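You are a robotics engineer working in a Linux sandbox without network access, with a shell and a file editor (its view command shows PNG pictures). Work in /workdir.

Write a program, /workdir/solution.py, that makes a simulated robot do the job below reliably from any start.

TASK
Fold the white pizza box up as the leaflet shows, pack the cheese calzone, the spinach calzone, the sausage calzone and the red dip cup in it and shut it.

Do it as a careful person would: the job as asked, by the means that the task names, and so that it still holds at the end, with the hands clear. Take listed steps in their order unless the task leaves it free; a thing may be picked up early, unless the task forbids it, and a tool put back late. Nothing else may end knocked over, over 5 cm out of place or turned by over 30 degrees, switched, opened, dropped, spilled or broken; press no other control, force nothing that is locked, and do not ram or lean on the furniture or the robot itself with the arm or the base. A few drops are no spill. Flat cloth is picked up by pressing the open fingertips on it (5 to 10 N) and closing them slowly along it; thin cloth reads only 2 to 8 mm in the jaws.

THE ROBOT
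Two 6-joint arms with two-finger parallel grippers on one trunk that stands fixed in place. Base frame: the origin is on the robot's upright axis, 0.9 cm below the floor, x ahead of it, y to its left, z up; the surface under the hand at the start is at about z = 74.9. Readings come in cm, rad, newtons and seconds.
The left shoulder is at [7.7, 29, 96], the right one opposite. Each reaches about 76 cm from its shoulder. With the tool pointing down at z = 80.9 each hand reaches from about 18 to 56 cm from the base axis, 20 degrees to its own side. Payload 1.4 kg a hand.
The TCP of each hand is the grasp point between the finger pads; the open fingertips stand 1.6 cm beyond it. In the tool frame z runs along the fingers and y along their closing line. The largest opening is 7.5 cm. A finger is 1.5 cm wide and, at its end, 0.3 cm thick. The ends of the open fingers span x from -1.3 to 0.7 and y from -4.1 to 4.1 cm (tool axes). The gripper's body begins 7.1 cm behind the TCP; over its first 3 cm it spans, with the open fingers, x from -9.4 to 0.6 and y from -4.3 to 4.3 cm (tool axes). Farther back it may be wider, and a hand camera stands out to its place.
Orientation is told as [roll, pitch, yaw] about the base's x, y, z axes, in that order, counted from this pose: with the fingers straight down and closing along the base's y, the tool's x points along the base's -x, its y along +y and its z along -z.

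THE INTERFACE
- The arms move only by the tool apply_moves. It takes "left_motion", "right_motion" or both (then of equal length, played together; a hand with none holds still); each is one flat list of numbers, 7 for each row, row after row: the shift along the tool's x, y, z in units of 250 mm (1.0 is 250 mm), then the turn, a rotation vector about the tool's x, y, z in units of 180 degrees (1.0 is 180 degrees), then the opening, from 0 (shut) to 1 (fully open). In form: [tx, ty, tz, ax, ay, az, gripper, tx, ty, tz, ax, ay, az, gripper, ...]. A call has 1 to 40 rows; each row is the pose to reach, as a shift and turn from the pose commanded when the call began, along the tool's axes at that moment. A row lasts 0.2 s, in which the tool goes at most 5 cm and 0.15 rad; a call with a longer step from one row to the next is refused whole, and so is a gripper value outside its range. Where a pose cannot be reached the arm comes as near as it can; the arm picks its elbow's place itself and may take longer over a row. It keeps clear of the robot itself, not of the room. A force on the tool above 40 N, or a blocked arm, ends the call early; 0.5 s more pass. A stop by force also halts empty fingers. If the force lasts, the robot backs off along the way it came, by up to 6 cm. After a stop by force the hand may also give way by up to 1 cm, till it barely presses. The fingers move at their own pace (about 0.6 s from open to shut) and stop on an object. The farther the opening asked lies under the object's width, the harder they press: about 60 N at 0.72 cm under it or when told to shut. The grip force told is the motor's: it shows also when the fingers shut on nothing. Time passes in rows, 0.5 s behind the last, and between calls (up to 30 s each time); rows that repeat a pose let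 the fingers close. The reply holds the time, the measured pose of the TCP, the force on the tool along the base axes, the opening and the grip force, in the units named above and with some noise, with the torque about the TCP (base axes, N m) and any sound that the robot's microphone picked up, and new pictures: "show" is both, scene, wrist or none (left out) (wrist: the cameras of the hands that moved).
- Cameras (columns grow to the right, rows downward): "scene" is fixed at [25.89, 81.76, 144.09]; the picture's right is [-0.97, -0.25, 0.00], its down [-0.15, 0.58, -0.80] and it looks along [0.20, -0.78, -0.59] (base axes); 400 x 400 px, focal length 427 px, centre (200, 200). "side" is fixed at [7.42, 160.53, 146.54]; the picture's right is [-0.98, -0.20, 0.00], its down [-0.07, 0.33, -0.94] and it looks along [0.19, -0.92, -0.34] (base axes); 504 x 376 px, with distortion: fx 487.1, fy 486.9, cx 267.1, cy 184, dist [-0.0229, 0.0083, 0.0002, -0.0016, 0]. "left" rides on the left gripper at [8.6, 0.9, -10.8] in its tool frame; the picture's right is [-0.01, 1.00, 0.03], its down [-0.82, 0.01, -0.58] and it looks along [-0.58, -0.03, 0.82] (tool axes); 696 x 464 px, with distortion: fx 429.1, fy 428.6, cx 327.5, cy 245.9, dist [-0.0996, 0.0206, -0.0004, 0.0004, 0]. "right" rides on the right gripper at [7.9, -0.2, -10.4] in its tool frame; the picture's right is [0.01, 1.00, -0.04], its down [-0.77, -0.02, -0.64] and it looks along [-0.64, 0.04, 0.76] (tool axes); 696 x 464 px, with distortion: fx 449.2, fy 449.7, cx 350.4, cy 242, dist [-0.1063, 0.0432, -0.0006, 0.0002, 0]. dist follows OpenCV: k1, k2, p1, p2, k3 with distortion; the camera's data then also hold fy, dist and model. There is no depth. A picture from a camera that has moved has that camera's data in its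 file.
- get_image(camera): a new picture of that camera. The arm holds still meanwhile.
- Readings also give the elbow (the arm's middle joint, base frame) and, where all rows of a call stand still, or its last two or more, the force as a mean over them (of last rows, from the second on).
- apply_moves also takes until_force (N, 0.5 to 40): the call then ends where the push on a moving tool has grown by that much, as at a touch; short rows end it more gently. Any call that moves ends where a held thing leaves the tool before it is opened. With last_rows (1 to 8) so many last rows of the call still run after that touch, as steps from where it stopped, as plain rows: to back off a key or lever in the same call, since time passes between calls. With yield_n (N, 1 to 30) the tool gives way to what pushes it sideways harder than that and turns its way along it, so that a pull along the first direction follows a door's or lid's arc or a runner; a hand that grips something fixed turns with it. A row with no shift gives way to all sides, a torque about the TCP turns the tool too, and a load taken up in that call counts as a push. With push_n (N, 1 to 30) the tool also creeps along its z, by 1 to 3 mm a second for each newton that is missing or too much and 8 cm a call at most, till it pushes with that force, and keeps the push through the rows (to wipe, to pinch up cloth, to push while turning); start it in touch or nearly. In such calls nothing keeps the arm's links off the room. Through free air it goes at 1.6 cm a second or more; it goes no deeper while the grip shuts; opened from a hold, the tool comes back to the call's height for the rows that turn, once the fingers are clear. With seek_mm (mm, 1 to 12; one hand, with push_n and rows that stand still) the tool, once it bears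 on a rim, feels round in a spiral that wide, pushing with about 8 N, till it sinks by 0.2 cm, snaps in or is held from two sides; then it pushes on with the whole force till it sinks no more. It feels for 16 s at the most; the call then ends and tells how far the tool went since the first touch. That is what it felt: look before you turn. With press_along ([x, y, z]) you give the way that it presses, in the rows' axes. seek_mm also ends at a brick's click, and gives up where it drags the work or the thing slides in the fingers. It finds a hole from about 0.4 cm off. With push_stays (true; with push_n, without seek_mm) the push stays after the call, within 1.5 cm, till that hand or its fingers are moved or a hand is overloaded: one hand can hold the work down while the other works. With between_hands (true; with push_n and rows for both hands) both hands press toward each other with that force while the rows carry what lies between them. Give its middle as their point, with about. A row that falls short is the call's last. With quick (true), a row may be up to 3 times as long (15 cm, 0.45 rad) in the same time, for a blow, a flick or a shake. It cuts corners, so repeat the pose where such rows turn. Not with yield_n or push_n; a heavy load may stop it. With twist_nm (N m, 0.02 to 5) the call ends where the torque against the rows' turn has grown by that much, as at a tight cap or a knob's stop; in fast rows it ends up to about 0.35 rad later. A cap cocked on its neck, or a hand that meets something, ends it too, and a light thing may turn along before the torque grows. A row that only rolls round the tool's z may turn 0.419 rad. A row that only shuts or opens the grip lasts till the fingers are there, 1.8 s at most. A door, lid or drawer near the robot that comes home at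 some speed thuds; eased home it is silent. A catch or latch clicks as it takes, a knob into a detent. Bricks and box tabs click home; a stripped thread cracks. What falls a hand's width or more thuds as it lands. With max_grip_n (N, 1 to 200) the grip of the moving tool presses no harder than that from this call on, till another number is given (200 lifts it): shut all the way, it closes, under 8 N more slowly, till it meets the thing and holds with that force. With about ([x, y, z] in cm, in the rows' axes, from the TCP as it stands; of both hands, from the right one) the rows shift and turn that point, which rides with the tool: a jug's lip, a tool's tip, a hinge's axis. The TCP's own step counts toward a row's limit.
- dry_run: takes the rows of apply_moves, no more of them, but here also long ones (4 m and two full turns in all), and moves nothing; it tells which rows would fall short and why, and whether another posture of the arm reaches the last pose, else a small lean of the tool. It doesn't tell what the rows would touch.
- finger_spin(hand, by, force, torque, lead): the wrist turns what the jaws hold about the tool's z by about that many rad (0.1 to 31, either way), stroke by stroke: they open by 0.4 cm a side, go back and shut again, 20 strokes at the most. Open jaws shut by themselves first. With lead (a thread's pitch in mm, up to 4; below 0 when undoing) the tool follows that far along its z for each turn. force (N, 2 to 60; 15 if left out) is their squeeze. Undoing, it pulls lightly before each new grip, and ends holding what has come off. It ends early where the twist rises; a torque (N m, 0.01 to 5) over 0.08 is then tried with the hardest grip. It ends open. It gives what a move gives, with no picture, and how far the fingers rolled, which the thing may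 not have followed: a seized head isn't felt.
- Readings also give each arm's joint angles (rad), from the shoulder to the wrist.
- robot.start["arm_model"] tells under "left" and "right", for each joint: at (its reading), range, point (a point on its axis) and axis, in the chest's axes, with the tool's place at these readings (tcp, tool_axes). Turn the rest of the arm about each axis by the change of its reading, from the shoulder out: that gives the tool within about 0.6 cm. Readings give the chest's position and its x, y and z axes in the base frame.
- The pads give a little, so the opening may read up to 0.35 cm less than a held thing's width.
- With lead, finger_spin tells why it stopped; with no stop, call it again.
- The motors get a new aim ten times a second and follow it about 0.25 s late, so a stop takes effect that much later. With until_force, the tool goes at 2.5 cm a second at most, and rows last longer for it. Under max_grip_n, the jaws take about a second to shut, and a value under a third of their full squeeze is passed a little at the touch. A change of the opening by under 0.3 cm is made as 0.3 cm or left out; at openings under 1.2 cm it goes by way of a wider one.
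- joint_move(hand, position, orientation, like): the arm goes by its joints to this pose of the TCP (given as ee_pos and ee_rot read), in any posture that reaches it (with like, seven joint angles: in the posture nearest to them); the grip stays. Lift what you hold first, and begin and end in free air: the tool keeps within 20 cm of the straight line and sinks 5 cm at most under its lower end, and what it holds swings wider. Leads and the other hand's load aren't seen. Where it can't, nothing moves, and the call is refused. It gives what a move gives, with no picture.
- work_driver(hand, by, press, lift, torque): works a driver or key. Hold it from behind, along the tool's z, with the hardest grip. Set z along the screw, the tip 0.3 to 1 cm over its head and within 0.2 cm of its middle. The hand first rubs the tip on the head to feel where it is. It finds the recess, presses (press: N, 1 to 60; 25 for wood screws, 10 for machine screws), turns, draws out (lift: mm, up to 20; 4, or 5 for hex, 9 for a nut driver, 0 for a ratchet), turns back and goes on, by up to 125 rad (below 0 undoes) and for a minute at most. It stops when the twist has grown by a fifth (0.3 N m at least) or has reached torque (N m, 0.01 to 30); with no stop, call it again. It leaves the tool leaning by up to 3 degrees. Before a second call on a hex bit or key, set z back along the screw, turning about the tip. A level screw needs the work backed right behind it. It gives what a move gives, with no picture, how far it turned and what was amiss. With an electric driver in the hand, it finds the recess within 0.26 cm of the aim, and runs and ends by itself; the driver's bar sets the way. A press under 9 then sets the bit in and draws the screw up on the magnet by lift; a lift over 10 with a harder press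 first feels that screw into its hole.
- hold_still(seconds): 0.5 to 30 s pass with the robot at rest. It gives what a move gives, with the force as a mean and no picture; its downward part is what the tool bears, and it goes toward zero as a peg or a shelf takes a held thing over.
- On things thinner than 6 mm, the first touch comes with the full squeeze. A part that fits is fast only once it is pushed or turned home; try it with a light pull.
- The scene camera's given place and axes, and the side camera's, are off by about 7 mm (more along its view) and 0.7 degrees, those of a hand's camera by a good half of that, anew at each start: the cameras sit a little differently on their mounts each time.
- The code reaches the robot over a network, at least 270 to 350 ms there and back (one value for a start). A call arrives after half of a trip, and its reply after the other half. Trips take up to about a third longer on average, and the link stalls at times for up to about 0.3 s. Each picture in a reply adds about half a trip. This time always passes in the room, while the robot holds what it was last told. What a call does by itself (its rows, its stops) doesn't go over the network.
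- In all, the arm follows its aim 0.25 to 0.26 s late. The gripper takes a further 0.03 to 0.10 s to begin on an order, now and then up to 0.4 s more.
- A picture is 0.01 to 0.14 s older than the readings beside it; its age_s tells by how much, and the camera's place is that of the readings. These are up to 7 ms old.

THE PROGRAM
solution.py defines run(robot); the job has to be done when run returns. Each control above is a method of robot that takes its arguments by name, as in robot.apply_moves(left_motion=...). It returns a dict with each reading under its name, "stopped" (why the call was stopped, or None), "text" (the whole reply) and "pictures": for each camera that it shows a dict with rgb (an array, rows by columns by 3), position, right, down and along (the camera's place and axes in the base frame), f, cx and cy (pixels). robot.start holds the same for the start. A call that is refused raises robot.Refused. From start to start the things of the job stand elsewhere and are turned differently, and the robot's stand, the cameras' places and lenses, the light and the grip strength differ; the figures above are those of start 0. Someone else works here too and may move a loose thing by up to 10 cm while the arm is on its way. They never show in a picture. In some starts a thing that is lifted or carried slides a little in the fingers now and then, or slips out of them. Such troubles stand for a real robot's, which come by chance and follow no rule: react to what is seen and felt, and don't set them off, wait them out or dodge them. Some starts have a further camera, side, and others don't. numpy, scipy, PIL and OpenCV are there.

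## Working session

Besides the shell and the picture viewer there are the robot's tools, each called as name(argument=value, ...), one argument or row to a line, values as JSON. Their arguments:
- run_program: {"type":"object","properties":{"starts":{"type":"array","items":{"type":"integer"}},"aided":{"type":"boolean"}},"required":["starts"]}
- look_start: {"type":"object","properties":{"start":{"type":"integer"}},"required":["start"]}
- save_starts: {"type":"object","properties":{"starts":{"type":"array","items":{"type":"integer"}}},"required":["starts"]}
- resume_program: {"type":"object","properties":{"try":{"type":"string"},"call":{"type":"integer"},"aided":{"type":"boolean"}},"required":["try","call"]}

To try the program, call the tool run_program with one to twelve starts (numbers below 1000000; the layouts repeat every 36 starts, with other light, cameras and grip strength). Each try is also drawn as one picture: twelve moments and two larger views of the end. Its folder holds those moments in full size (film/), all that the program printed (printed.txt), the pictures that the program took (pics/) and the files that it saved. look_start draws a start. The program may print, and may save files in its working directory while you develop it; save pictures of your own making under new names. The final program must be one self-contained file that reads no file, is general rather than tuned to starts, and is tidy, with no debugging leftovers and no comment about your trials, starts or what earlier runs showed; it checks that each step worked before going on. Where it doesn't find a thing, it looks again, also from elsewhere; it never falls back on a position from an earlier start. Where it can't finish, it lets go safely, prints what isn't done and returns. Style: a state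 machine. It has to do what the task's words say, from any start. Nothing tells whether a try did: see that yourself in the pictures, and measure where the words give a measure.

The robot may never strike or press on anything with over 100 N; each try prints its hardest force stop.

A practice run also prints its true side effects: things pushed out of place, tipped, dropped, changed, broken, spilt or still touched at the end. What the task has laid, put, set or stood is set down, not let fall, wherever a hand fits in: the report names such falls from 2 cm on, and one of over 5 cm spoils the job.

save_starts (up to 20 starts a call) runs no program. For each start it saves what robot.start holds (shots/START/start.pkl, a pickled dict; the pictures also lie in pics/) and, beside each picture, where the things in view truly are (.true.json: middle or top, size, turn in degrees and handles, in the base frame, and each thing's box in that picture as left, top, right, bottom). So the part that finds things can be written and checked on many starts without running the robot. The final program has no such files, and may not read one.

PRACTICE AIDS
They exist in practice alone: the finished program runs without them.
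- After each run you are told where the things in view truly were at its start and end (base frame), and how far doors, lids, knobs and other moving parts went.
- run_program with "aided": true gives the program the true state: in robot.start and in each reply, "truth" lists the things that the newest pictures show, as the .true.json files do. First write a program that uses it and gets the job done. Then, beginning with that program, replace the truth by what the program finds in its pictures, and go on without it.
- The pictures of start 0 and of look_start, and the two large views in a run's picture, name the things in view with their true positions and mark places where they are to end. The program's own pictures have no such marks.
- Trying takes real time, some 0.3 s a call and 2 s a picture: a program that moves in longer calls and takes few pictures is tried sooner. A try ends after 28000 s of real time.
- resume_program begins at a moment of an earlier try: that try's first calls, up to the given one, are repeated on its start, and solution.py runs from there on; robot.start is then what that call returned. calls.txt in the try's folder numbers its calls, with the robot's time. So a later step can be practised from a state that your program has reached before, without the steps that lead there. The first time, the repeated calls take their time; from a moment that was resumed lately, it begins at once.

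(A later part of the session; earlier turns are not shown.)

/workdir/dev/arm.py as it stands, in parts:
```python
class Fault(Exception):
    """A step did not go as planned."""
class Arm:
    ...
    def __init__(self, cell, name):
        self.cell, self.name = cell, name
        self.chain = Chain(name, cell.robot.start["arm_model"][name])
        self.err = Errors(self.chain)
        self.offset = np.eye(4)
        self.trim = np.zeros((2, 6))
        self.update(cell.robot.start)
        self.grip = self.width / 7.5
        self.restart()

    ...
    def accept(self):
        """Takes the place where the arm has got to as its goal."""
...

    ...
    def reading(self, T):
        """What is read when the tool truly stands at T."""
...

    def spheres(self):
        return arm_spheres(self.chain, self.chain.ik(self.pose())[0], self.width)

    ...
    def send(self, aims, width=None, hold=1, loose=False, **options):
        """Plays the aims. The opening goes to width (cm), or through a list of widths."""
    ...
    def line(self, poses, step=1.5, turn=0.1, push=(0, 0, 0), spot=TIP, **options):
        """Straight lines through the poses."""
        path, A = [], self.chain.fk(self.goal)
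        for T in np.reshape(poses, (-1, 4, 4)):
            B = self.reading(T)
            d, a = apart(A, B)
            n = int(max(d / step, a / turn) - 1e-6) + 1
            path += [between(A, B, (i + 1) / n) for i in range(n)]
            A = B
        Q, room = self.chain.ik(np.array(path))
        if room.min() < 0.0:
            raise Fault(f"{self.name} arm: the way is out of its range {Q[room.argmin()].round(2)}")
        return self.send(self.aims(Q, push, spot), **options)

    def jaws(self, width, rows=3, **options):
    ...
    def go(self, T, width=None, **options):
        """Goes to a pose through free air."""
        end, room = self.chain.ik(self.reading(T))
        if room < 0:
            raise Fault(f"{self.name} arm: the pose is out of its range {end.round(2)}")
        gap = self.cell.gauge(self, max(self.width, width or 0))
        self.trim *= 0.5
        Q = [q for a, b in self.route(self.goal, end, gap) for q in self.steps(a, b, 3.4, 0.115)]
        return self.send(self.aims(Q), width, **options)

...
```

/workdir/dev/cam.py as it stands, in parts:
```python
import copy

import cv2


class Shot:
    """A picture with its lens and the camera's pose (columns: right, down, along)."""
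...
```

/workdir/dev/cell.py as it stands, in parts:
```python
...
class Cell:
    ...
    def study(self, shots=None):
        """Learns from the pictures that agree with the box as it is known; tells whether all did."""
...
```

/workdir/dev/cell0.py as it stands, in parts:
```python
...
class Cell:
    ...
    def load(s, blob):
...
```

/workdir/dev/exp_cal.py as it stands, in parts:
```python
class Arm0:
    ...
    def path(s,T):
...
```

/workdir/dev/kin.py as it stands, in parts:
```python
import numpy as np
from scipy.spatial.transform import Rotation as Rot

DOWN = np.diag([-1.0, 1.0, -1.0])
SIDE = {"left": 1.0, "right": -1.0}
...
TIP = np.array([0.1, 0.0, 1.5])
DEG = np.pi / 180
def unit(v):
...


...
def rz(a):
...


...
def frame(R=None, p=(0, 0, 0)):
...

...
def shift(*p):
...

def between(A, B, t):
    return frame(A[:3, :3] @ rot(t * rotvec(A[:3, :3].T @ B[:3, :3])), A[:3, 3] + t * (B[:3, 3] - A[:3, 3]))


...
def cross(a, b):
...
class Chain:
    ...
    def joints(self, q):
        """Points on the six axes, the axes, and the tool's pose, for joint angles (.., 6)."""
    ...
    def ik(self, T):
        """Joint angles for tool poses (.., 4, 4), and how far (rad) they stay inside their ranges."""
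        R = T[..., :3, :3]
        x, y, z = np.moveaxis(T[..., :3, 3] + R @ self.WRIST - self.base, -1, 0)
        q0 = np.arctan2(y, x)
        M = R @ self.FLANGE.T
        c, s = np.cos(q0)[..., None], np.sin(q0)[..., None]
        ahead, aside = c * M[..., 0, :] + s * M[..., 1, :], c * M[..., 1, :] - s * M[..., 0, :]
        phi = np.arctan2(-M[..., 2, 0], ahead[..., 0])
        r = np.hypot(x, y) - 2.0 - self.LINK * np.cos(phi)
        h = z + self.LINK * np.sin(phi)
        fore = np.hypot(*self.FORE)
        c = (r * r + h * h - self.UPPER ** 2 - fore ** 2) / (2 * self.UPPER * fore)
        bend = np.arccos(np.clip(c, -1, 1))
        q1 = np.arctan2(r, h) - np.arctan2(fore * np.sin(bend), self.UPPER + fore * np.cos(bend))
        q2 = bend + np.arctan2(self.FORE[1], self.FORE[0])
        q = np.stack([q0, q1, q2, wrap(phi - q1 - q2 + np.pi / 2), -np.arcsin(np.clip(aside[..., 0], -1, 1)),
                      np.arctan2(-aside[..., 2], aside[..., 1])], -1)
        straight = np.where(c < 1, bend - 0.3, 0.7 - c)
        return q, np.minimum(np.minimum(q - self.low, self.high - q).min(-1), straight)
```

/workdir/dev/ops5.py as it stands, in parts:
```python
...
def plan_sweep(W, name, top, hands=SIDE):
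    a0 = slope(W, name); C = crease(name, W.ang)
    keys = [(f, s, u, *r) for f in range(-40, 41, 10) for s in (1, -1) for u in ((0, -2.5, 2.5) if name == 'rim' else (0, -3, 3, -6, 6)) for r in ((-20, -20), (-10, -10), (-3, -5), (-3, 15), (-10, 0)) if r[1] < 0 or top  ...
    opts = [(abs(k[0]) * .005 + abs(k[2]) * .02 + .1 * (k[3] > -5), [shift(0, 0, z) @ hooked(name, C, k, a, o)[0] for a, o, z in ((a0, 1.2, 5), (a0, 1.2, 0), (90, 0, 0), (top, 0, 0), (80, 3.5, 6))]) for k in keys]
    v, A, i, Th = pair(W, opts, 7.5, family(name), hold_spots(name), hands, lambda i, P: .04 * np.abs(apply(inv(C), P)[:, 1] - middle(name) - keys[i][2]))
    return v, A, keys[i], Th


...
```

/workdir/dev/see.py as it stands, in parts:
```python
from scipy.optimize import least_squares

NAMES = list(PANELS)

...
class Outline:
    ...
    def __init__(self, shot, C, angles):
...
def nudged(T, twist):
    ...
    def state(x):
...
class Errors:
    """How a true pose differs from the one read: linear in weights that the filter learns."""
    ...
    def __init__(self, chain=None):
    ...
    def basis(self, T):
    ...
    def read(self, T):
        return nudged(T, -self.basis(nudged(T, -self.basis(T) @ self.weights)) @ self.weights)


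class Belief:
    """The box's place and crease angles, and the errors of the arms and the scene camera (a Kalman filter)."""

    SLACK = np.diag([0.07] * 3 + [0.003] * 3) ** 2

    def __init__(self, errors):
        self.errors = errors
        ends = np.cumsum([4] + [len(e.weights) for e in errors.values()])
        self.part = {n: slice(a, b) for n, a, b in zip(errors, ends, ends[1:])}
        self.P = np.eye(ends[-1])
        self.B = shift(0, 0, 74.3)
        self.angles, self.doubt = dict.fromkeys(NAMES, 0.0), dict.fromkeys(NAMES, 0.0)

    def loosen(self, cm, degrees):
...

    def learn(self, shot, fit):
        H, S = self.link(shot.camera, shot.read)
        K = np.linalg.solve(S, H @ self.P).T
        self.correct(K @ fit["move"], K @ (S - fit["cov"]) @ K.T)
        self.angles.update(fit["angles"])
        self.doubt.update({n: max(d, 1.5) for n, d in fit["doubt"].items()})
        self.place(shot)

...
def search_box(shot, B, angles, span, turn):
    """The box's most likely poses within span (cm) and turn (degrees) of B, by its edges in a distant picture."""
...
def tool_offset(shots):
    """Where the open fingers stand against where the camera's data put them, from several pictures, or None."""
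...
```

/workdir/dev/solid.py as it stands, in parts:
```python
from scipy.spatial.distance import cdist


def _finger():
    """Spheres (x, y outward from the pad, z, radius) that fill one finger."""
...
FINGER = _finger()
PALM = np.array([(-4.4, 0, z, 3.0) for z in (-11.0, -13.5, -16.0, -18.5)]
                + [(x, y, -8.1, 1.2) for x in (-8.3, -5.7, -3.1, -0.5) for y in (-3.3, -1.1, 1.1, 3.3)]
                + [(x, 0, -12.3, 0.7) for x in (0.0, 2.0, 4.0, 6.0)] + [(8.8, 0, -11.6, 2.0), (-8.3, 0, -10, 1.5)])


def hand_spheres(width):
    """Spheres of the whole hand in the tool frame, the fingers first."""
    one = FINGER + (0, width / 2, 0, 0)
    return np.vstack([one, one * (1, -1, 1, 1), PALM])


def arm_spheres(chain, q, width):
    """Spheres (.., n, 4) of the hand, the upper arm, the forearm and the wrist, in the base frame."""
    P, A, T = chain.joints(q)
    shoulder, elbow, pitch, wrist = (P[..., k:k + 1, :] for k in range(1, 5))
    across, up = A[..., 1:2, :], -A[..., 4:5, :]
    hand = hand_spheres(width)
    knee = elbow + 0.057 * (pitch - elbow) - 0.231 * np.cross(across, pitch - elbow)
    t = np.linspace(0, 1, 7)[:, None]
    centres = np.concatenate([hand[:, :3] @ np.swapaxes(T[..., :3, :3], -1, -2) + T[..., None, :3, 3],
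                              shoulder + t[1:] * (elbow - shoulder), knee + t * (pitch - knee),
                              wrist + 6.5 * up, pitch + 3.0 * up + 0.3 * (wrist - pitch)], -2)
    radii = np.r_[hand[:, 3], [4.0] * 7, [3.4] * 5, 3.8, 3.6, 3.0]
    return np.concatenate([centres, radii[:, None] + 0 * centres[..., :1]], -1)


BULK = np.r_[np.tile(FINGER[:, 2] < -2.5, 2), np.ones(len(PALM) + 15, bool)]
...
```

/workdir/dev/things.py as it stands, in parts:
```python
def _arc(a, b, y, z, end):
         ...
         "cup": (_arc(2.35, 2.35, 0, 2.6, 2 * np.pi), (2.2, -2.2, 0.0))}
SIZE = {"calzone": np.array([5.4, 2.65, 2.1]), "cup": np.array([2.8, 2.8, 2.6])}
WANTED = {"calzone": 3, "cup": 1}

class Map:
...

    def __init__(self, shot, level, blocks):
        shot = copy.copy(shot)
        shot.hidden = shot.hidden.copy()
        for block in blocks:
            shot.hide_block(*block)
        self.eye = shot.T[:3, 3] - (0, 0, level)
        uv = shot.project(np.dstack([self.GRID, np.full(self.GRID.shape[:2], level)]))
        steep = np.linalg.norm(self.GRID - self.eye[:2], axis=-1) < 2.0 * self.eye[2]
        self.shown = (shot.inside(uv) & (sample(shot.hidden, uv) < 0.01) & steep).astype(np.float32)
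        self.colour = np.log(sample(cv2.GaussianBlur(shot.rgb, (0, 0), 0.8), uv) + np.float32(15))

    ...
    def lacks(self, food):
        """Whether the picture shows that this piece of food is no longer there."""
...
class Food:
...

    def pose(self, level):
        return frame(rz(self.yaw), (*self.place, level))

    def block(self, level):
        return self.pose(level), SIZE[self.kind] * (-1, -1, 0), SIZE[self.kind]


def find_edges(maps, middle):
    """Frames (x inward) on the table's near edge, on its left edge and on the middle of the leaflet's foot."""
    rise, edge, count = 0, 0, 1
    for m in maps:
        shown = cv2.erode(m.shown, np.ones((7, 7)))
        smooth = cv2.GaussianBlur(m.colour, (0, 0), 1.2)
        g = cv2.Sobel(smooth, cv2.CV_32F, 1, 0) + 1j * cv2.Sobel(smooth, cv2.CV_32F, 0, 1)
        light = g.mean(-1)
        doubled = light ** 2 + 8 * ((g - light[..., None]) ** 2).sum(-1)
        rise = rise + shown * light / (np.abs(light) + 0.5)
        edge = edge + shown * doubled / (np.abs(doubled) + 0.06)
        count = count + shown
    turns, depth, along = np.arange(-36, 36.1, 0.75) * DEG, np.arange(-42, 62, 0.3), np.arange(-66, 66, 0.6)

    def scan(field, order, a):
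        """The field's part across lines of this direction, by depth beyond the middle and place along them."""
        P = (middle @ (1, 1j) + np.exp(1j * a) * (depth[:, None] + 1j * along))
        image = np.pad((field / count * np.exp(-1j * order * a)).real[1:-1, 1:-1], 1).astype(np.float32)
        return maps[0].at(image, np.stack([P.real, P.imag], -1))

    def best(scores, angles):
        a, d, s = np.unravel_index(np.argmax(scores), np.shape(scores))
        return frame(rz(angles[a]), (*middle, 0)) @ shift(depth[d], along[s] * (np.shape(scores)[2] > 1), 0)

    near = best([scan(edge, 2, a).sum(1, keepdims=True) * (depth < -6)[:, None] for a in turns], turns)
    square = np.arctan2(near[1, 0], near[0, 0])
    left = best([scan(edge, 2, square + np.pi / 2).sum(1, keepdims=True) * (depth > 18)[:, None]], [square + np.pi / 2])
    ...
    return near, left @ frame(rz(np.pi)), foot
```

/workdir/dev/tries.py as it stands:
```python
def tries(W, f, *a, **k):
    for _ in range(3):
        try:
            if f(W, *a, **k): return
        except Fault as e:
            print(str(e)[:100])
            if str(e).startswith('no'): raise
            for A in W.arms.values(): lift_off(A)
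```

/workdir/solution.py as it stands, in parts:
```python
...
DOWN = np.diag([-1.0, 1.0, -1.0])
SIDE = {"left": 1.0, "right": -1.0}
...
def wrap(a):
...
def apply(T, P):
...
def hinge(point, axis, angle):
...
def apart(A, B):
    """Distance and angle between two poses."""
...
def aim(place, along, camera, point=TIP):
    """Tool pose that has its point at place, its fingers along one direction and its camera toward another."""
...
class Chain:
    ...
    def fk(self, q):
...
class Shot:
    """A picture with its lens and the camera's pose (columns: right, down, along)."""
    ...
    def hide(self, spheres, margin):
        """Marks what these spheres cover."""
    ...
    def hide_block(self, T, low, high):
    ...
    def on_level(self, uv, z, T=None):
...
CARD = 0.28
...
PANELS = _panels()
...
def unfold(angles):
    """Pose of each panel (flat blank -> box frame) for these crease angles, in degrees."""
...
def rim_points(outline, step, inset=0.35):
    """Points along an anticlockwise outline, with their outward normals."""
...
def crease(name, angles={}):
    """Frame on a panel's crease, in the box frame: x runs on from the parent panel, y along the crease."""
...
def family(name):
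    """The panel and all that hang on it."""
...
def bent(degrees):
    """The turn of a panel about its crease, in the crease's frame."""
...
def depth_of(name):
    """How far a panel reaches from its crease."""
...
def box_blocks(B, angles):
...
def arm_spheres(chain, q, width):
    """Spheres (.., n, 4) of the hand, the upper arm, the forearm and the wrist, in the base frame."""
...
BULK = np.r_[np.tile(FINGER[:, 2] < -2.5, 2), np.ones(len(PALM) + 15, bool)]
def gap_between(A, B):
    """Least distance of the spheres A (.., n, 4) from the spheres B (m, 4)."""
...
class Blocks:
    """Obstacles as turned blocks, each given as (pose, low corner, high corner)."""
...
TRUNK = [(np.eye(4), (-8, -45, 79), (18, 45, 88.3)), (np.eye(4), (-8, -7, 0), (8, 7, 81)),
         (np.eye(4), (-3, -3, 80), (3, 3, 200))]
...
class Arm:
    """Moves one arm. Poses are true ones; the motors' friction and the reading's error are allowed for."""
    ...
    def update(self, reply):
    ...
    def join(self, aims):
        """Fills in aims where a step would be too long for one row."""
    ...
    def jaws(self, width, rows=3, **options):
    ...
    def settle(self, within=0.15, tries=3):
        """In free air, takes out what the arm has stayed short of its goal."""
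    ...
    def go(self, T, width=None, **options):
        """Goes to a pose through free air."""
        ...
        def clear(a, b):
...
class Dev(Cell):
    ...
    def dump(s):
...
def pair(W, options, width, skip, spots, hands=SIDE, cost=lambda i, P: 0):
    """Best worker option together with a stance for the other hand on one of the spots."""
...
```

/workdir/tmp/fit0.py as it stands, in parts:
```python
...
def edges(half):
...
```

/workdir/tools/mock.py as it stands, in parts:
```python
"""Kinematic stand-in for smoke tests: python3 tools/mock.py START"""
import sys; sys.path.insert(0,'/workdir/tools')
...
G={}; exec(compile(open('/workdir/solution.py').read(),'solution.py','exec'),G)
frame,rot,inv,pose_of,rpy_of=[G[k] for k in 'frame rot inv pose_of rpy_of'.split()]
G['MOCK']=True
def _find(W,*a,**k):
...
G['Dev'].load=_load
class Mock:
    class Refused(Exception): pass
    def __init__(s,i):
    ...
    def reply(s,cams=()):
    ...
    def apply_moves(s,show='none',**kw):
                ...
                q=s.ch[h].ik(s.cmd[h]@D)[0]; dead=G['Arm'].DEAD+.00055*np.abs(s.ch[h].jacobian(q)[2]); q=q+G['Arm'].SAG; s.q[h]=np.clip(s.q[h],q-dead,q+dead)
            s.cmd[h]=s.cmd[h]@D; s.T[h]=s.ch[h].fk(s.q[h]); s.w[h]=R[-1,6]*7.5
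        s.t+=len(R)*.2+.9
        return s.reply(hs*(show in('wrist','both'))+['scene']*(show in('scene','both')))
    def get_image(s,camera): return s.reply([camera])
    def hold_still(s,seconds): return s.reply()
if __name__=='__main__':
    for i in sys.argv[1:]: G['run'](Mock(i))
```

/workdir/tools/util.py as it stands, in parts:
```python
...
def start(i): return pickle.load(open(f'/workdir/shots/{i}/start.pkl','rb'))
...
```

```bash
cd /workdir && mkdir -p old && cp -r dev old/dev_a && cd dev && mv e[0-9]*.py ops[0-9].py pack0.py pin0.py arm0.py cell0.py see0.py calib.py exp_cal.py tries.py ../old/ && python3 - <<'E'
import re
def sub(f,a,b):
    s=open(f).read(); assert s.count(a)==1,(f,a,s.count(a)); open(f,'w').write(s.replace(a,b))
open('head.py','w').write('''"""Folds a pizza box from its flat blank, packs three calzones and a dip cup into it and shuts it.

Lengths are in cm and forces in N; creases and leans are in degrees, all other angles in rad. Poses are 4 x 4 matrices.
The box frame lies in the middle of the box's base, with y toward the lid. The state machine is at the end of the file.
"""
import collections
import copy
import enum
import functools
import itertools

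import cv2
import numpy as np
from scipy.optimize import least_squares
from scipy.spatial.distance import cdist
from scipy.spatial.transform import Rotation as Rot
''')
sub('kin.py','import numpy as np\nfrom scipy.spatial.transform import Rotation as Rot\n\n','')
sub('cam.py','import copy\n\nimport cv2\n\n\n','')
sub('solid.py','from scipy.spatial.distance import cdist\n\n\n','')
sub('see.py','from scipy.optimize import least_squares\n\n','')
sub('kin.py','straight = np.where(c < 1, bend - 0.3, 0.7 - c)','straight = (self.UPPER + fore - np.hypot(r, h) - 0.15) / 8')
sub('kin.py','''def between(''','''def above(T, height):
    return shift(0, 0, height) @ T


def level(x, y, degrees, z=0.0):
    return frame(rz(degrees * DEG), (x, y, z))


def yaw_of(T):
    return np.arctan2(T[..., 1, 0], T[..., 0, 0])


def between(''')
sub('solid.py','''def hand_spheres(width):
    """Spheres of the whole hand in the tool frame, the fingers first."""
    one = FINGER + (0, width / 2, 0, 0)
    return np.vstack([one, one * (1, -1, 1, 1), PALM])
''','''HAND = np.vstack([FINGER, FINGER * (1, -1, 1, 1), PALM])
SPREAD = np.outer(np.repeat([0.5, -0.5, 0], [len(FINGER), len(FINGER), len(PALM)]), (0, 1, 0, 0))


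def hand_spheres(width):
    """Spheres of the whole hand in the tool frame, the fingers first."""
    return HAND + np.multiply.outer(width, SPREAD)


def finger_spheres(width):
    return hand_spheres(width)[:2 * len(FINGER)]


def moved(T, S):
    """The spheres (.., n, 4) as poses (.., 4, 4) carry them."""
    centres = S[..., :3] @ np.swapaxes(T[..., :3, :3], -1, -2) + T[..., None, :3, 3]
    return np.concatenate([centres, S[..., 3:] + 0 * centres[..., :1]], -1)


def lowest(S):
    return (S[..., 2] - S[..., 3]).min(-1)
''')
sub('solid.py','''(-8.3, 0, -10, 1.5)])


HAND''','''(-8.3, 0, -10, 1.5)])
HAND''')
s=open('solid.py').read(); a=s.index('    hand = hand_spheres(width)\n    knee'); b=s.index('BULK =')
s=s[:a]+'''    knee = elbow + 0.057 * (pitch - elbow) - 0.231 * np.cross(across, pitch - elbow)
    t = np.linspace(0, 1, 7)[:, None]
    centres = np.concatenate([shoulder + t[1:] * (elbow - shoulder), knee + t * (pitch - knee),
                              wrist + 6.5 * up, pitch + 3.0 * up + 0.3 * (wrist - pitch)], -2)
    radii = np.r_[[4.0] * 7, [3.4] * 5, 3.8, 3.6, 3.0][:, None] + 0 * centres[..., :1]
    return np.concatenate([moved(T, hand_spheres(width)), np.concatenate([centres, radii], -1)], -2)


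'''+s[b:]
open('solid.py','w').write(s)

# things: food as spheres
sub('things.py','''SIZE = {"calzone": np.array([5.4, 2.65, 2.1]), "cup": np.array([2.8, 2.8, 2.6])}
''','''BODY = {"calzone": np.array([(x, y, 1.05, 1.05) for y, end, n in ((-1.6, 4.2, 5), (0.1, 3.2, 4), (1.5, 1.0, 2))
                             for x in np.linspace(-end, end, n)]),
        "cup": np.c_[_arc(1.45, 1.45, 0, 1.3, 2 * np.pi)[1::2], [1.35] * 8]}
''')
sub('things.py','''    def pose(self, level):
        return frame(rz(self.yaw), (*self.place, level))

    def block(self, level):
        return self.pose(level), SIZE[self.kind] * (-1, -1, 0), SIZE[self.kind]
''','''    def pose(self, z):
        return frame(rz(self.yaw), (*self.place, z))

    def spheres(self, z):
        return moved(self.pose(z), BODY[self.kind])

    def put(self, T):
        self.place, self.yaw, self.doubt = T[:2, 3], yaw_of(T), 1.0
''')
s=open('things.py').read()
s=s.replace('def __init__(self, shot, level, blocks)','def __init__(self, shot, z, blocks)').replace('(0, 0, level)','(0, 0, z)').replace('self.GRID.shape[:2], level)','self.GRID.shape[:2], z)').replace('square = np.arctan2(near[1, 0], near[0, 0])','square = yaw_of(near)')
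open('things.py','w').write(s)

# see: Belief.study and many readings at once
sub('see.py','''        return nudged(T, -self.basis(nudged(T, -self.basis(T) @ self.weights)) @ self.weights)
''','''        return nudged(T, -self.basis(nudged(T, -self.basis(T) @ self.weights)) @ self.weights)

    def roughly_read(self, T, q):
        """As read, for many poses with their joint angles, by the largest terms alone."""
        turn = 0.04 * self.weights[:6] @ self.chain.joints(q)[1]
        out = shift(*-0.4 * self.weights[15:18]) @ T
        out[..., :3, :3] = Rot.from_rotvec(-turn.reshape(-1, 3)).as_matrix().reshape(*turn.shape, 3) @ T[..., :3, :3]
        return out
''')
sub('see.py','''    def learn(self, shot, fit):
''','''    def study(self, shot):
        """Learns from a picture if it agrees. Gives its evidence and verdict: 1 agrees, -1 doesn't, 0 shows nothing."""
        fit = self.fit(shot)
        if not fit:
            return 0.0, 0
        verdict = -1 if fit["share"] <= 0.6 else int(fit["evidence"] > 12)
        if verdict > 0:
            self.learn(shot, fit)
        return fit["evidence"], verdict

    def learn(self, shot, fit):
''')

# arm
sub('arm.py','''        self.trim = np.zeros((2, 6))
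''','''        self.trim = np.zeros((2, 6))
        self.burden = np.zeros((0, 4))
''')
sub('arm.py','''    def spheres(self):''','''    def solve(self, readings):
        """Joint angles for poses as they are read."""
        Q, room = self.chain.ik(readings)
        if room.min() < min(self.chain.ik(self.read)[1], 0) - 0.06:
            raise Fault(f"{self.name} arm: the pose is out of its range")
        return np.clip(Q, self.chain.low + 0.02, self.chain.high - 0.02)

    def spheres(self):''')
sub('arm.py','''        Q, room = self.chain.ik(np.array(path))
        if room.min() < 0.0:
            raise Fault(f"{self.name} arm: the way is out of its range {Q[room.argmin()].round(2)}")
        return self.send(self.aims(Q, push, spot), **options)
''','''        return self.send(self.aims(self.solve(np.array(path)), push, spot), **options)

    def through(self, poses, push, spots, widths=None, **options):
        """Goes on from where it has got to through close poses, each with its own spot and opening."""
        self.accept()
        aims, openings = [], [self.grip * 7.5]
        for k, (T, spot) in enumerate(zip(poses, spots)):
            more = self.aims([self.solve(self.reading(T))], push, spot)
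            aims += more
            openings += openings[-1:] * (len(more) - 1) + [widths[k] if widths else openings[-1]]
        return self.send(aims, openings[1:], loose=True, **options)

    def nudge(self, way, step=1.5, **options):
        """A straight move from where the hand has got to."""
        self.accept()
        return self.line(shift(*way) @ self.pose(), step, **options)

    def bear(self, push, spot=TIP, rows=3, **options):
        """Pushes, where the hand has got to, with this force."""
        self.accept()
        return self.send(self.aims([self.goal] * rows, push, spot), loose=True, **options)

    def rise(self, height, aside=(0, 0, 0), **options):
        """Ends any push and lifts the hand, toward the shoulder as far as its reach demands."""
        self.accept()
        T = self.pose()
        home = unit((self.chain.base - T[:3, 3]) * (1, 1, 0))
        ends = [shift(*(height * Z + aside + back * home)) @ T for back in (0, 1, 2, -1, 4, -3)]
        end = max(ends, key=lambda E: min(self.chain.ik(self.reading(E))[1], 0))
        return self.line([T] * (1 + self.load.any()) + [end], loose=True, **options)
''')
sub('arm.py','''        end, room = self.chain.ik(self.reading(T))
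        if room < 0:
            raise Fault(f"{self.name} arm: the pose is out of its range {end.round(2)}")
''','''        end = self.solve(self.reading(T))
''')
E
python3 - <<'E'
import pickle,numpy as np
s=pickle.load(open('/workdir/shots/18/start.pkl','rb')); print(np.array(s['arm_model']['right']['range']).round(2)); print(s.keys())
E
```

```text
[[-2.58  3.02]
 [-1.54  2.06]
 [ 0.    0.  ]
 [ 0.03  3.05]
 [-1.54  1.54]
 [ 0.03  3.11]
 [-2.06  2.06]]
dict_keys(['stopped', 'text', 'clock', 'left_ee_pos', 'left_ee_rot', 'left_contact_force', 'left_ft_torque', 'left_grip_width', 'left_gripper_force', 'left_joint angles', 'left_elbow', 'right_ee_pos', 'right_ee_rot', 'right_contact_force', 'right_ft_torque', 'right_grip_width', 'right_gripper_force', 'right_joint angles', 'right_elbow', 'chest position', 'chest axes', 'pictures', 'arm_model'])
```

```bash
cd /workdir/dev && cat > cell.py <<'E'
class Cell:
    """The robot and what it knows of the things before it."""

    def __init__(self, robot):
        self.robot = robot
        self.arms = {name: Arm(self, name) for name in SIDE}
        self.box = Belief({"scene": Errors(), **{name: arm.err for name, arm in self.arms.items()}})
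        self.food, self.edges, self.clicks = [], [], 0
        self.tried = collections.defaultdict(list)
        # Until the leaflet has been seen, the hands keep out of all the room where it may stand.
        self.leaflet = (np.eye(4), (50, -50, 0), (100, 50, 101))
        self.take(robot.start)
        self.mounts = {shot.camera: shot.mount for shot in self.fresh}

    @property
    def B(self):
        return self.box.B

    @property
    def ang(self):
        return self.box.angles

    @property
    def table(self):
        return self.B[2, 3] - CARD / 2

    def call(self, control, **arguments):
        return self.take(getattr(self.robot, control)(**arguments))

    def take(self, reply):
        for arm in self.arms.values():
            arm.update(reply)
        self.clicks += str(reply.get("heard")).count("click")
        self.fresh = [self.shot(p, c) for c, p in (reply.get("pictures") or {}).items() if c in self.box.errors]
        return reply

    def shot(self, picture, camera):
        shot = Shot(picture, camera, self.arms[camera].read if camera in SIDE else None)
        self.box.place(shot)
        for name, arm in self.arms.items():
            shot.hide(arm.spheres(), 0.4 if name == camera else 1.0)
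        shot.hide_block(*TRUNK[0])
        return shot

    def snap(self, camera):
        self.call("get_image", camera=camera)
        return self.fresh[0]

    def study(self, shots=None):
        """Learns from the pictures that agree with the box as it is known; tells whether none disagreed."""
        return min(self.box.study(shot)[1] for shot in shots or self.fresh) >= 0

    def weigh(self, T, shots):
        """The evidence of these pictures for the box lying about at T, and the sum of their verdicts."""
        trial = copy.deepcopy(self.box)
        trial.B = T
        trial.loosen(2, 3)
        return np.sum([trial.study(copy.copy(shot)) for shot in shots], 0)

    def find_box(self, shots, span, turn):
        """Searches one picture after the other for the box, till most of them agree on a place."""
        trials = [(*self.weigh(self.B, shots), self.B, shots)]
        for k, shot in enumerate(shots):
            if k and max(trials, key=lambda t: t[0])[1] > 0.6 * len(shots):
                break
            self.box.place(shot)
            order = shots[k:] + shots[:k]
            trials += [(*self.weigh(T, order), T, order) for T in search_box(shot, self.B, self.ang, span, turn)]
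        evidence, _, T, order = max(trials, key=lambda t: t[0])
        if evidence < 50:
            raise Fault("the box is not in sight")
        self.box.B = T
        self.box.loosen(2, 3)
        self.study(order)

    def confirm_box(self):
        """Makes sure by the fresh pictures that the box still lies where the work was planned."""
        before, shots = self.B, self.fresh
        if not self.study():
            shots = [self.snap("scene")] + [s for s in shots if s.camera in SIDE]
            others = [T for T in search_box(shots[0], before, self.ang, 12.5, 30) if apart(T, before)[0] > 2]
            if any(self.weigh(T, shots)[0] > self.weigh(before, shots)[0] for T in others):
                raise Fault("the box has moved")
            self.box.loosen(1.5, 3)
            self.study(shots)
        if apart(before, self.B)[0] > 3.5:
            raise Fault("the box has moved")

    def choose(self, guesses, shots=None):
        """Takes that guess at some crease angles which the hands' pictures bear out best, and refines it."""
        shots = [s for s in shots or self.fresh if s.camera in SIDE]
        self.box.doubt.update(dict.fromkeys(guesses[0], 5.0))

        def evidence(guess):
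            return sum(fit["evidence"] for fit in (self.box.fit(s, {**self.ang, **guess}) for s in shots) if fit)

        best = max(guesses, key=evidence)
        self.ang.update(best)
        self.study(shots)
        return best

    def measure(self, name, low, high, shots=None):
        """Finds the angle of a crease between these bounds."""
        self.choose([{name: a} for a in np.linspace(low, high, int((high - low) / 7) + 2)], shots)
        return self.ang[name]

    def map(self, shot):
        raised = [b for b in box_blocks(self.B, self.ang).values() if b[0][2, 2] < 0.95]
        self.box.place(shot)
        return Map(shot, self.table, raised + [self.leaflet])

    def watch(self, shots=None):
        """Keeps track of the food by these pictures."""
        for view in map(self.map, shots or self.fresh):
            self.food = [f for f in self.food if not view.lacks(f)]
            for new in view.food():
                old = min((f for f in self.food if f.kind == new.kind), key=new.off, default=None)
                if not old or old.off(new) > 2.5 + max(old.doubt, new.doubt):
                    self.food += [new] * bool(self.inland(np.r_[new.place, 0]) > 0)
                    continue
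                old.score += new.score
                if new.doubt < old.doubt or old.off(new) > 1 + 2.5 * new.doubt:
                    old.place, old.yaw, old.doubt = new.place, new.yaw, new.doubt
        self.food.sort(key=lambda f: -f.score)
        self.food = [f for kind, n in WANTED.items() for f in [g for g in self.food if g.kind == kind][:n]]

    def food_missing(self):
        return len(self.food) < sum(WANTED.values())

    def inland(self, P):
        """How far points lie inside the table's edges."""
        return np.min([apply(inv(T), P)[..., 0] for T in self.edges], 0)

    def fixed(self):
        return TRUNK + [self.leaflet]

    def gauge(self, arm, width):
        """A function that tells how far the arm, at given joint angles, stays from everything."""
        food = [(f.pose(self.table), (-4, -2.5, 0), (4, 2.5, 2.5)) for f in self.food]
        blocks = Blocks(self.fixed() + food + list(box_blocks(self.B, self.ang).values()))
        other = arm.other.spheres()[BULK]

        def gap(q):
            S = arm_spheres(arm.chain, q, width)
            own = np.linalg.norm(S[..., -17:-16, :3] - S[..., -15:-3, :3], axis=-1) - S[..., -15:-3, 3] - 2
            laden = np.concatenate([S, moved(arm.chain.fk(q), arm.burden)], -2)
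            return np.min([blocks.gap(laden), lowest(laden) - self.table,
                           gap_between(S[..., BULK, :], other) - 0.5, own.min(-1)], 0)

        return gap

    def park(self, *arms):
        for arm in arms:
            s = SIDE[arm.name]
            T = pose_of([27, 44 * s, 97], [0, -0.15, 0.5 * s])
            if apart(arm.pose(), T)[0] > 3:
                arm.go(T, 7.5)
E
cat > plan.py <<'E'
Choice = collections.namedtuple("Choice", "score arm key poses spheres blockers")
Plan = collections.namedtuple("Plan", "score work help")
NO_PLAN = Plan(-9.0, None, None)
# Orientations of the hand, by (tilt, direction of the tilt, turn about the fingers).
STANCES = {(t, a, s): rot(rz(a * DEG) @ Y * t * DEG) @ rz(s * DEG) @ DOWN
           for t in (0, 15, 30, 42) for a in range(0, 360, 45 if t else 360) for s in range(0, 360, 45)}


def upright(fore, flip):
    """Tool orientation in a crease's frame: closing across the crease, leaning along it."""
    return aim((0, 0, 0), (0, np.tan(fore * DEG), -1), (0, flip, 0))[:3, :3]


def corner(R, y=0.0):
    """The lower corner of a fingertip, in the tool frame."""
    return np.array([0.6 if R[2, 0] < 0 else -0.6, y, 1.55])


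def placed(R, place, y=0.0):
    return frame(R, place - R @ corner(R, y))


def leaning(fore, flip, roll, place, finger=0.0):
    """Pose, in a crease's frame, with the fingertip that stands so far outward at a place; and that fingertip."""
    U = upright(fore, flip)
    R, y = bent(roll)[:3, :3] @ U, np.sign(U[0, 1]) * finger
    return placed(R, np.asarray(place, float), y), corner(R, y)


class Ways:
    """The ways in which a hand can do something: for each key a cost and the poses passed, at these openings."""

    def __init__(self, keys, cost, poses, widths, touching=(), margin=1.0):
        self.keys = list(keys)
        self.cost = np.array([cost(*key) for key in self.keys], float)
        self.poses = np.array([poses(*key) for key in self.keys])
        self.widths, self.touching, self.margin = np.array(widths, float), touching, margin
        self.marks = []

    def resting(self, point, cost):
        """Adds a cost that depends on how far inside the table's edges a point of each way lies."""
        self.marks.append((np.array([point(*key) for key in self.keys]), cost))
        return self

    def rank(self, cell, arm, B, tried=()):
        """The choices that this arm has with the box at B, the best first. What was tried before counts less."""
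        cost = self.cost + sum(more(cell.inland(apply(B, points))) for points, more in self.marks)
        for name, key in tried:
            cost = cost + 0.25 * (name == arm.name) * np.mean(np.array(self.keys) == np.array(key), 1) ** 2
        P = B @ self.poses
        Q = arm.chain.ik(P)[0]
        room = arm.chain.ik(arm.err.roughly_read(P, Q))[1].min(1)
        smooth = np.abs(np.diff(Q, axis=1)).max((1, 2), initial=0) < 2
        ease = np.minimum(room / 0.35, 1)
        fit = np.nonzero(smooth & (room > 0.06) & (ease - cost > -0.4))[0]
        if not len(fit):
            return []
        S = arm_spheres(arm.chain, Q[fit], self.widths)
        bulk, S = S[:, :, BULK], S.reshape(len(fit), -1, 4)
        blocks = Blocks(cell.fixed() + [b for n, b in box_blocks(B, cell.ang).items()
                                        if n not in self.touching and b[0][2, 2] < 0.999])
        free = np.minimum((blocks.gap(bulk) - self.margin) / 2, (lowest(bulk) - cell.table - 0.6) / 1.2).min(1)
        low = S[..., 2] - S[..., 3] < cell.table + 4
        hit = np.zeros((len(fit), len(cell.food)), bool)
        for k, food in enumerate(cell.food):
            hit[np.nonzero(low)[0][gap_between(S[low][:, None], food.spheres(cell.table)) < self.margin], k] = True
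        score = np.minimum(ease[fit], free) - cost[fit] - 0.25 * hit.sum(1)
        return [Choice(score[k], arm, self.keys[fit[k]], self.poses[fit[k]], bulk[k],
                       list(itertools.compress(cell.food, hit[k]))) for k in np.argsort(-score) if free[k] > 0]

    def best(self, cell, *arms):
        choices = [choice for arm in arms for choice in self.rank(cell, arm, cell.B)[:1]]
        return max(choices, key=lambda choice: choice.score, default=None)


@functools.cache
def holds(*ys):
    """The ways to hold the blank down with shut fingers."""
    return Ways([(x, y, *stance) for x in (-6, 0, 6) for y in ys for stance in STANCES],
                lambda x, y, tilt, *_: 0.004 * tilt,
                lambda x, y, *stance: [placed(STANCES[stance], np.array([x, y, z])) for z in (CARD / 2, 6)],
                0).resting(lambda x, y, *_: (x, y, 0), lambda inland: 9 * (inland < 2))


class Step:
    """A piece of work on the box, by one hand (ways) and perhaps with the help of the other (helps)."""

    ways = helps = None
    STATION = (40.5, 15, 177)

    def __init__(self, cell, name):
        self.cell, self.name, self.C = cell, name, crease(name, cell.ang)
        self.tried = cell.tried[type(self).__name__, name]

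    @property
    def H(self):
        """The frame of the crease, in the base frame."""
        return self.cell.B @ self.C

    def mismatch(self, key, places):
        """The cost of the helping hand being at these places while the other works in this way."""
        return 0.0

    def plan(self, B, least=-1.0):
        """The best plan with the box at B, if its score is over the least."""
        best = NO_PLAN
        for arm in self.cell.arms.values():
            works = [w for w in self.ways.rank(self.cell, arm, B, self.tried)[:60] if w.score > max(least, best.score)]
            if works and not self.helps:
                best = Plan(works[0].score, works[0], None)
            helps = self.helps.rank(self.cell, arm.other, B) if works and self.helps else []
            if not helps:
                continue
            scores = np.array([h.score for h in helps])
            places, spheres = np.array([h.poses[0, :3, 3] for h in helps]), np.array([h.spheres[0, 22::2] for h in helps])
            for work in works:
                both = np.minimum(scores, work.score) - self.mismatch(work.key, places)
                fit = np.nonzero(both > max(least, best.score + 0.02))[0]
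                if len(fit):
                    gap = gap_between(spheres[fit], work.spheres[:, 22::2].reshape(-1, 4))
                    both = np.where(gap > 2.5, np.minimum(both[fit], (gap - 2.5) / 3), -9)
                    k = (both + 0.001 * np.minimum(gap, 20)).argmax()
                    best = max(best, Plan(both[k], work, helps[fit[k]]), key=lambda plan: plan.score)
        return best

    def perform(self, plan):
        arm = plan.work.arm
        self.tried.append((arm.name, plan.work.key))
        if plan.help:
            self.cell.park(arm)
            self.hold(plan.help)
        else:
            self.cell.park(arm.other)
        self.work(arm, plan.work.key, plan)

    def hold(self, choice):
        """The helping hand presses the blank down."""
        arm = choice.arm
        self.approach(arm, choice.poses[1], 0)
        T = self.cell.B @ choice.poses[0]
        arm.line([above(T, 1), T, above(T, -0.4)], step=1.2)
        arm.bear(-19 * Z)
        self.cell.box.loosen(0.3, 0.5)

    def approach(self, arm, pose, width):
        """Goes to a pose over the box and checks there that it has not moved."""
        arm.go(self.cell.B @ pose, width, show="wrist")
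        self.cell.confirm_box()

    def review(self, shots=None):
        """Finds out how far the work has got."""
        self.cell.measure(self.name, 0, 115, shots)


def gripping(cell, wall, fore, flip, u):
    """Pose (box frame) of the hand that holds a raised wall from above."""
    place = (-0.34, u, 3.1) if wall == "front" else (0, u, 2.5)
    return crease(wall, cell.ang) @ leaning(fore, flip, 0, place)[0]


def handles(cell):
    return [n for n in ("side+", "side-") if cell.ang[n] > 55] + ["front"] * bool(cell.ang["rim"] > 75)


class Move(Step):
    """Slides the box toward a place by one of its raised walls."""

    def __init__(self, cell, wall, target):
        super().__init__(cell, wall)
        self.target, way = target, inv(cell.B) @ target

        def poses(fore, flip, u, share):
            return [above(between(np.eye(4), way, t * share), z) @ gripping(cell, wall, fore, flip, u)
                    for t, z in ((0, 6), (0, 0), (0.5, 0), (1, 0), (1, 6))]

        self.ways = Ways(itertools.product(range(-40, 41, 10), (1, -1), (0, -3, 3), (1, 0.5)),
                         lambda fore, flip, u, share: 0.005 * abs(fore) + 0.02 * abs(u) + 1.2 * (1 - share),
                         poses, 4.5, PANELS)

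    def work(self, arm, key, plan):
        cell, (hover, grip) = self.cell, plan.work.poses[:2]
        self.approach(arm, hover, 5)
        arm.line(cell.B @ grip, step=1)
        arm.settle(0.4)
        arm.jaws(0, 6, max_grip_n=35)
        if arm.width < 0.08:
            raise Fault("the wall is not between the fingers")
        start, end = cell.B, between(cell.B, self.target, key[3])
        arm.line([above(between(start, end, t), 0.7) @ grip for t in np.linspace(0, 1, 6)] + [end @ grip], 1, 0.04)
        for food in cell.food:
            if in_box(cell, food):
                food.put(end @ inv(start) @ food.pose(0))
        cell.box.B = end
        cell.box.loosen(1.5, 4)
        arm.jaws(4, max_grip_n=200)
        arm.rise(7, show="both")
        cell.confirm_box()

    def review(self, shots=None):
        """No crease is worked on."""


def in_box(cell, food):
    return np.abs(apply(inv(cell.B), np.r_[food.place, 0])[:2]).max() < 10


def outline_spheres(angles):
    """Small spheres along the edges of all panels, in the box frame."""
    rims = {n: np.r_[rim_points(PANELS[n][3], 2.5)[0], PANELS[n][3]] for n in PANELS}
    P = np.vstack([apply(T, np.c_[rims[n], np.zeros(len(rims[n]))]) for n, T in unfold(angles).items()])
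    return np.c_[P, np.full(len(P), 0.1)]


def stations(cell, ideal):
    """Poses at which the box could be worked on, as (cost, pose, food in the way), the cheapest first."""
    s = -np.sign(cell.B[0, 0])
    x, y, yaw = ideal[0], s * ideal[1], 90 + s * (ideal[2] - 90)

    def price(B):
        return 0.012 * np.hypot(B[0, 3] - x, B[1, 3] - y) + 0.006 * abs(wrap(yaw_of(B) - yaw * DEG)) / DEG

    yield price(cell.B), cell.B, []
    if not handles(cell):
        return
    outline, weight = outline_spheres(cell.ang), (0, 8.5, 0)
    fixed, loose = Blocks(cell.fixed()), [f for f in cell.food if not in_box(cell, f)]
    grid = [level(x + 2.5 * i, y + 3 * j, yaw + 8 * k, cell.B[2, 3])
            for i, j, k in itertools.product(range(-4, 7), range(-5, 6), range(-5, 6))
            if max(abs(i), abs(j), abs(k)) < 2 or (i + j + k) % 2 == 0]
    for B in sorted(grid, key=price):
        if cell.inland(apply(B, [weight, (0, 0, 0)])).min() < 6:
            continue
        swept = moved(np.array([between(cell.B, B, t) for t in np.linspace(0, 1, 9)]), outline)
        gaps = [fixed.gap(swept) - 1] + [gap_between(swept, f.spheres(cell.table)) for f in loose]
        close = [(gap[1:] < min(1.5, gap[0] - 0.2)).any() for gap in gaps]
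        if not close[0]:
            yield price(B) + 0.15, B, list(itertools.compress(loose, close[1:]))


def best_station(cell, step, plan):
    """Where to do a step that has this plan where the box is, and what food is in the way there."""
    best, budget = (-np.inf, None, None), 60
    for cost, B, blockers in stations(cell, step.STATION):
        if 0.6 - cost < best[0] or budget == 0:
            break
        cost += 0.12 * len(blockers)
        if 0.6 - cost > best[0]:
            there = plan if B is cell.B else step.plan(B, max(best[0] + cost, -1))
            budget -= best[0] > -np.inf
            if there.work and min(there.score, 0.6) - cost > best[0]:
                best = (min(there.score, 0.6) - cost, B, blockers + there.work.blockers)
    if best[1] is None:
        raise Fault(f"the {step.name} is out of reach")
    return best[1:]
E
cat > folds.py <<'E'
def middle(name):
    """Where the middle of a panel's free edge lies along its crease."""
    outline = PANELS[name][3]
    y = apply(inv(crease(name)), np.c_[outline, np.zeros(len(outline))])[:, 1]
    return (y.min() + y.max()) / 2 + (1.5 * np.sign(y.sum()) if "wing" in name else 0)


def touch_down(arm, T, spot):
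    """Lowers a fingertip until it rests lightly on what lies under it at the pose T."""
    arm.line(above(T, -0.6), step=0.8)
    arm.bear(-4 * Z, spot, 2)
    arm.accept()


class Pinch(Step):
    """Lifts a flat panel: one finger holds its parent down by the crease, the other takes the edge, the hand rolls."""

    LEAN = 3.3
    # The roll, and by how much the opening exceeds the panel's depth meanwhile.
    ROLL = ([(0, 0.61), (0, 0.61), (2, 0.61), (4, 0.61), (5, 0.3), (6, 0.3), (8, 0.3)]
            + [(a, -0.02) for a in (10, 12.5, 15, 17, 20, 23)] + [(a, -0.34) for a in (26, 29, 32, 36, 39, 42, 46)])

    def __init__(self, cell, name):
        super().__init__(cell, name)
        self.depth, self.middle = depth_of(name) - CARD * (name == "inner"), middle(name)
        self.inside = 7.15 - self.depth
        places = (0, -2.5, 2.5) if name == "inner" else (0, -3, 3, -6, 6) if "side" in name else (0, -4, 4)

        def poses(*key):
            return ([self.pose(key, 7.5, -self.inside, -self.LEAN, z)[0] for z in (7, CARD / 2)]
                    + [self.pose(key, self.depth, 0, roll)[0] for roll in (key[3] / 2, key[3])])

        def mark(x):
            return lambda fore, flip, u, roll: apply(self.C, (x, u + self.middle, 0))

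        self.ways = Ways(itertools.product(range(-40, 41, 10), (1, -1), places, (46, 36)),
                         lambda fore, flip, u, roll: 0.005 * abs(fore) + 0.015 * abs(u) + 0.025 * (46 - roll),
                         poses, (7.5, 7.5, 6, 6), family(name))
        self.ways.resting(mark(-1.2), lambda inland: 9 * (inland < 1))
        self.ways.resting(mark(self.depth), lambda inland: 0.35 * (np.abs(inland) < 1.6))

    def pose(self, key, width, x, roll, z=CARD / 2):
        T, spot = leaning(key[0], key[1], roll, (x, key[2] + self.middle, z), -width / 2 - 0.1)
        return self.C @ T, spot

    def work(self, arm, key, plan):
        cell, opening = self.cell, self.depth + 0.93
        self.approach(arm, plan.work.poses[0], 7.5)
        T, spot = self.pose(key, 7.5, -self.inside, -self.LEAN)
        T, out = cell.B @ T, self.H[:3, 0]
        arm.line(above(T, 2))
        arm.settle(0.2)
        arm.line([above(T, 1), T, above(T, -0.25)], step=0.8)
        arm.bear(-5 * Z, spot * (1, -0.1, 1), 2)
        inward = max(0, 1.15 - (7.5 - opening) / 2)
        arm.send([shift(*-out * inward * t) @ arm.cmd for t in np.linspace(0, 1, 6)],
                 np.linspace(7.5, opening, 7)[1:], loose=True)
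        for down in (3, 1):
            short = apply(inv(self.H) @ arm.pose(), TIP)[0] + arm.width / 2 - self.depth + 0.45
            if short > 0.2:
                arm.nudge(-short * out, 0.25, push=-3 * out - down * Z, loose=True)
        push = -(18 if len(self.tried) % 3 == 2 else 19.5) * Z
        arm.bear(push, spot * (1, 0.5, 1))
        spot, start = self.pose(key, arm.width, 0, 0)[1], arm.pose()
        rows = [row for row in self.ROLL if row[0] <= key[3]]
        arm.through([hinge(apply(start, spot), -self.H[:3, 1], roll * DEG) @ start for roll, _ in rows], push,
                    [spot] * len(rows), [self.depth + more for _, more in rows])
        arm.accept()
        arm.line([above(arm.pose(), 1.2)] * 2, width=7.5, loose=True)
        arm.line([above(arm.pose(), 3), cell.B @ plan.work.poses[0]], show="wrist")
        cell.box.loosen(0.5, 1)
        self.review()

    def review(self, shots=None):
        if self.name == "inner":
            self.cell.box.doubt["rim"] = 4
        self.cell.measure(self.name, 0, 35, shots)


class Fold(Step):
    """A step in which a finger pushes a panel round its crease."""

    def swing(self, arm, start, end, pose, push, lead=20, steer=False):
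        """Follows pose(angle) = (pose, fingertip, opening), each stretch from where the hand has truly got to."""
        B, H, grid = self.cell.B, self.H, np.arange(start, end + 8)
        track = np.array([apply(inv(self.C) @ T, spot) * (1, 0, 1) for T, spot, _ in map(pose, grid)])
        angle, extra, bias = start, 0.0, np.zeros(3)
        for _ in range(30):
            to = min(angle + lead, end + 4)
            poses, spots, widths = zip(*map(pose, np.linspace(angle, to, 4)[1:]))
            arm.through([shift(*H[:3, :3] @ bias) @ B @ T for T in poses],
                        push(angle + 5) + extra * (H @ bent(angle))[:3, 2], spots, widths, hold=0)
            tip = spots[-1] * (1, arm.width / max(widths[-1], 0.1), 1)
            off = track - apply(inv(H) @ arm.pose(), tip) * (1, 0, 1)
            k = np.linalg.norm(off, axis=1).argmin()
            angle, bias = grid[k], steer * np.clip(0.9 * bias + 0.5 * off[k], -0.8, 0.8)
            extra = max(0, extra + np.clip((to - angle - 6) / 8, -1, 1.5))
            if angle >= end - 5 or extra >= 7:
                break
        return angle

    def across(self, angle):
        """The direction in which a panel at this angle moves on."""
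        return (self.H @ bent(angle))[:3, 2]

    def let_go(self, helper):
        helper.rise(7)
        self.cell.box.loosen(0.2, 0.5)


class Sweep(Fold):
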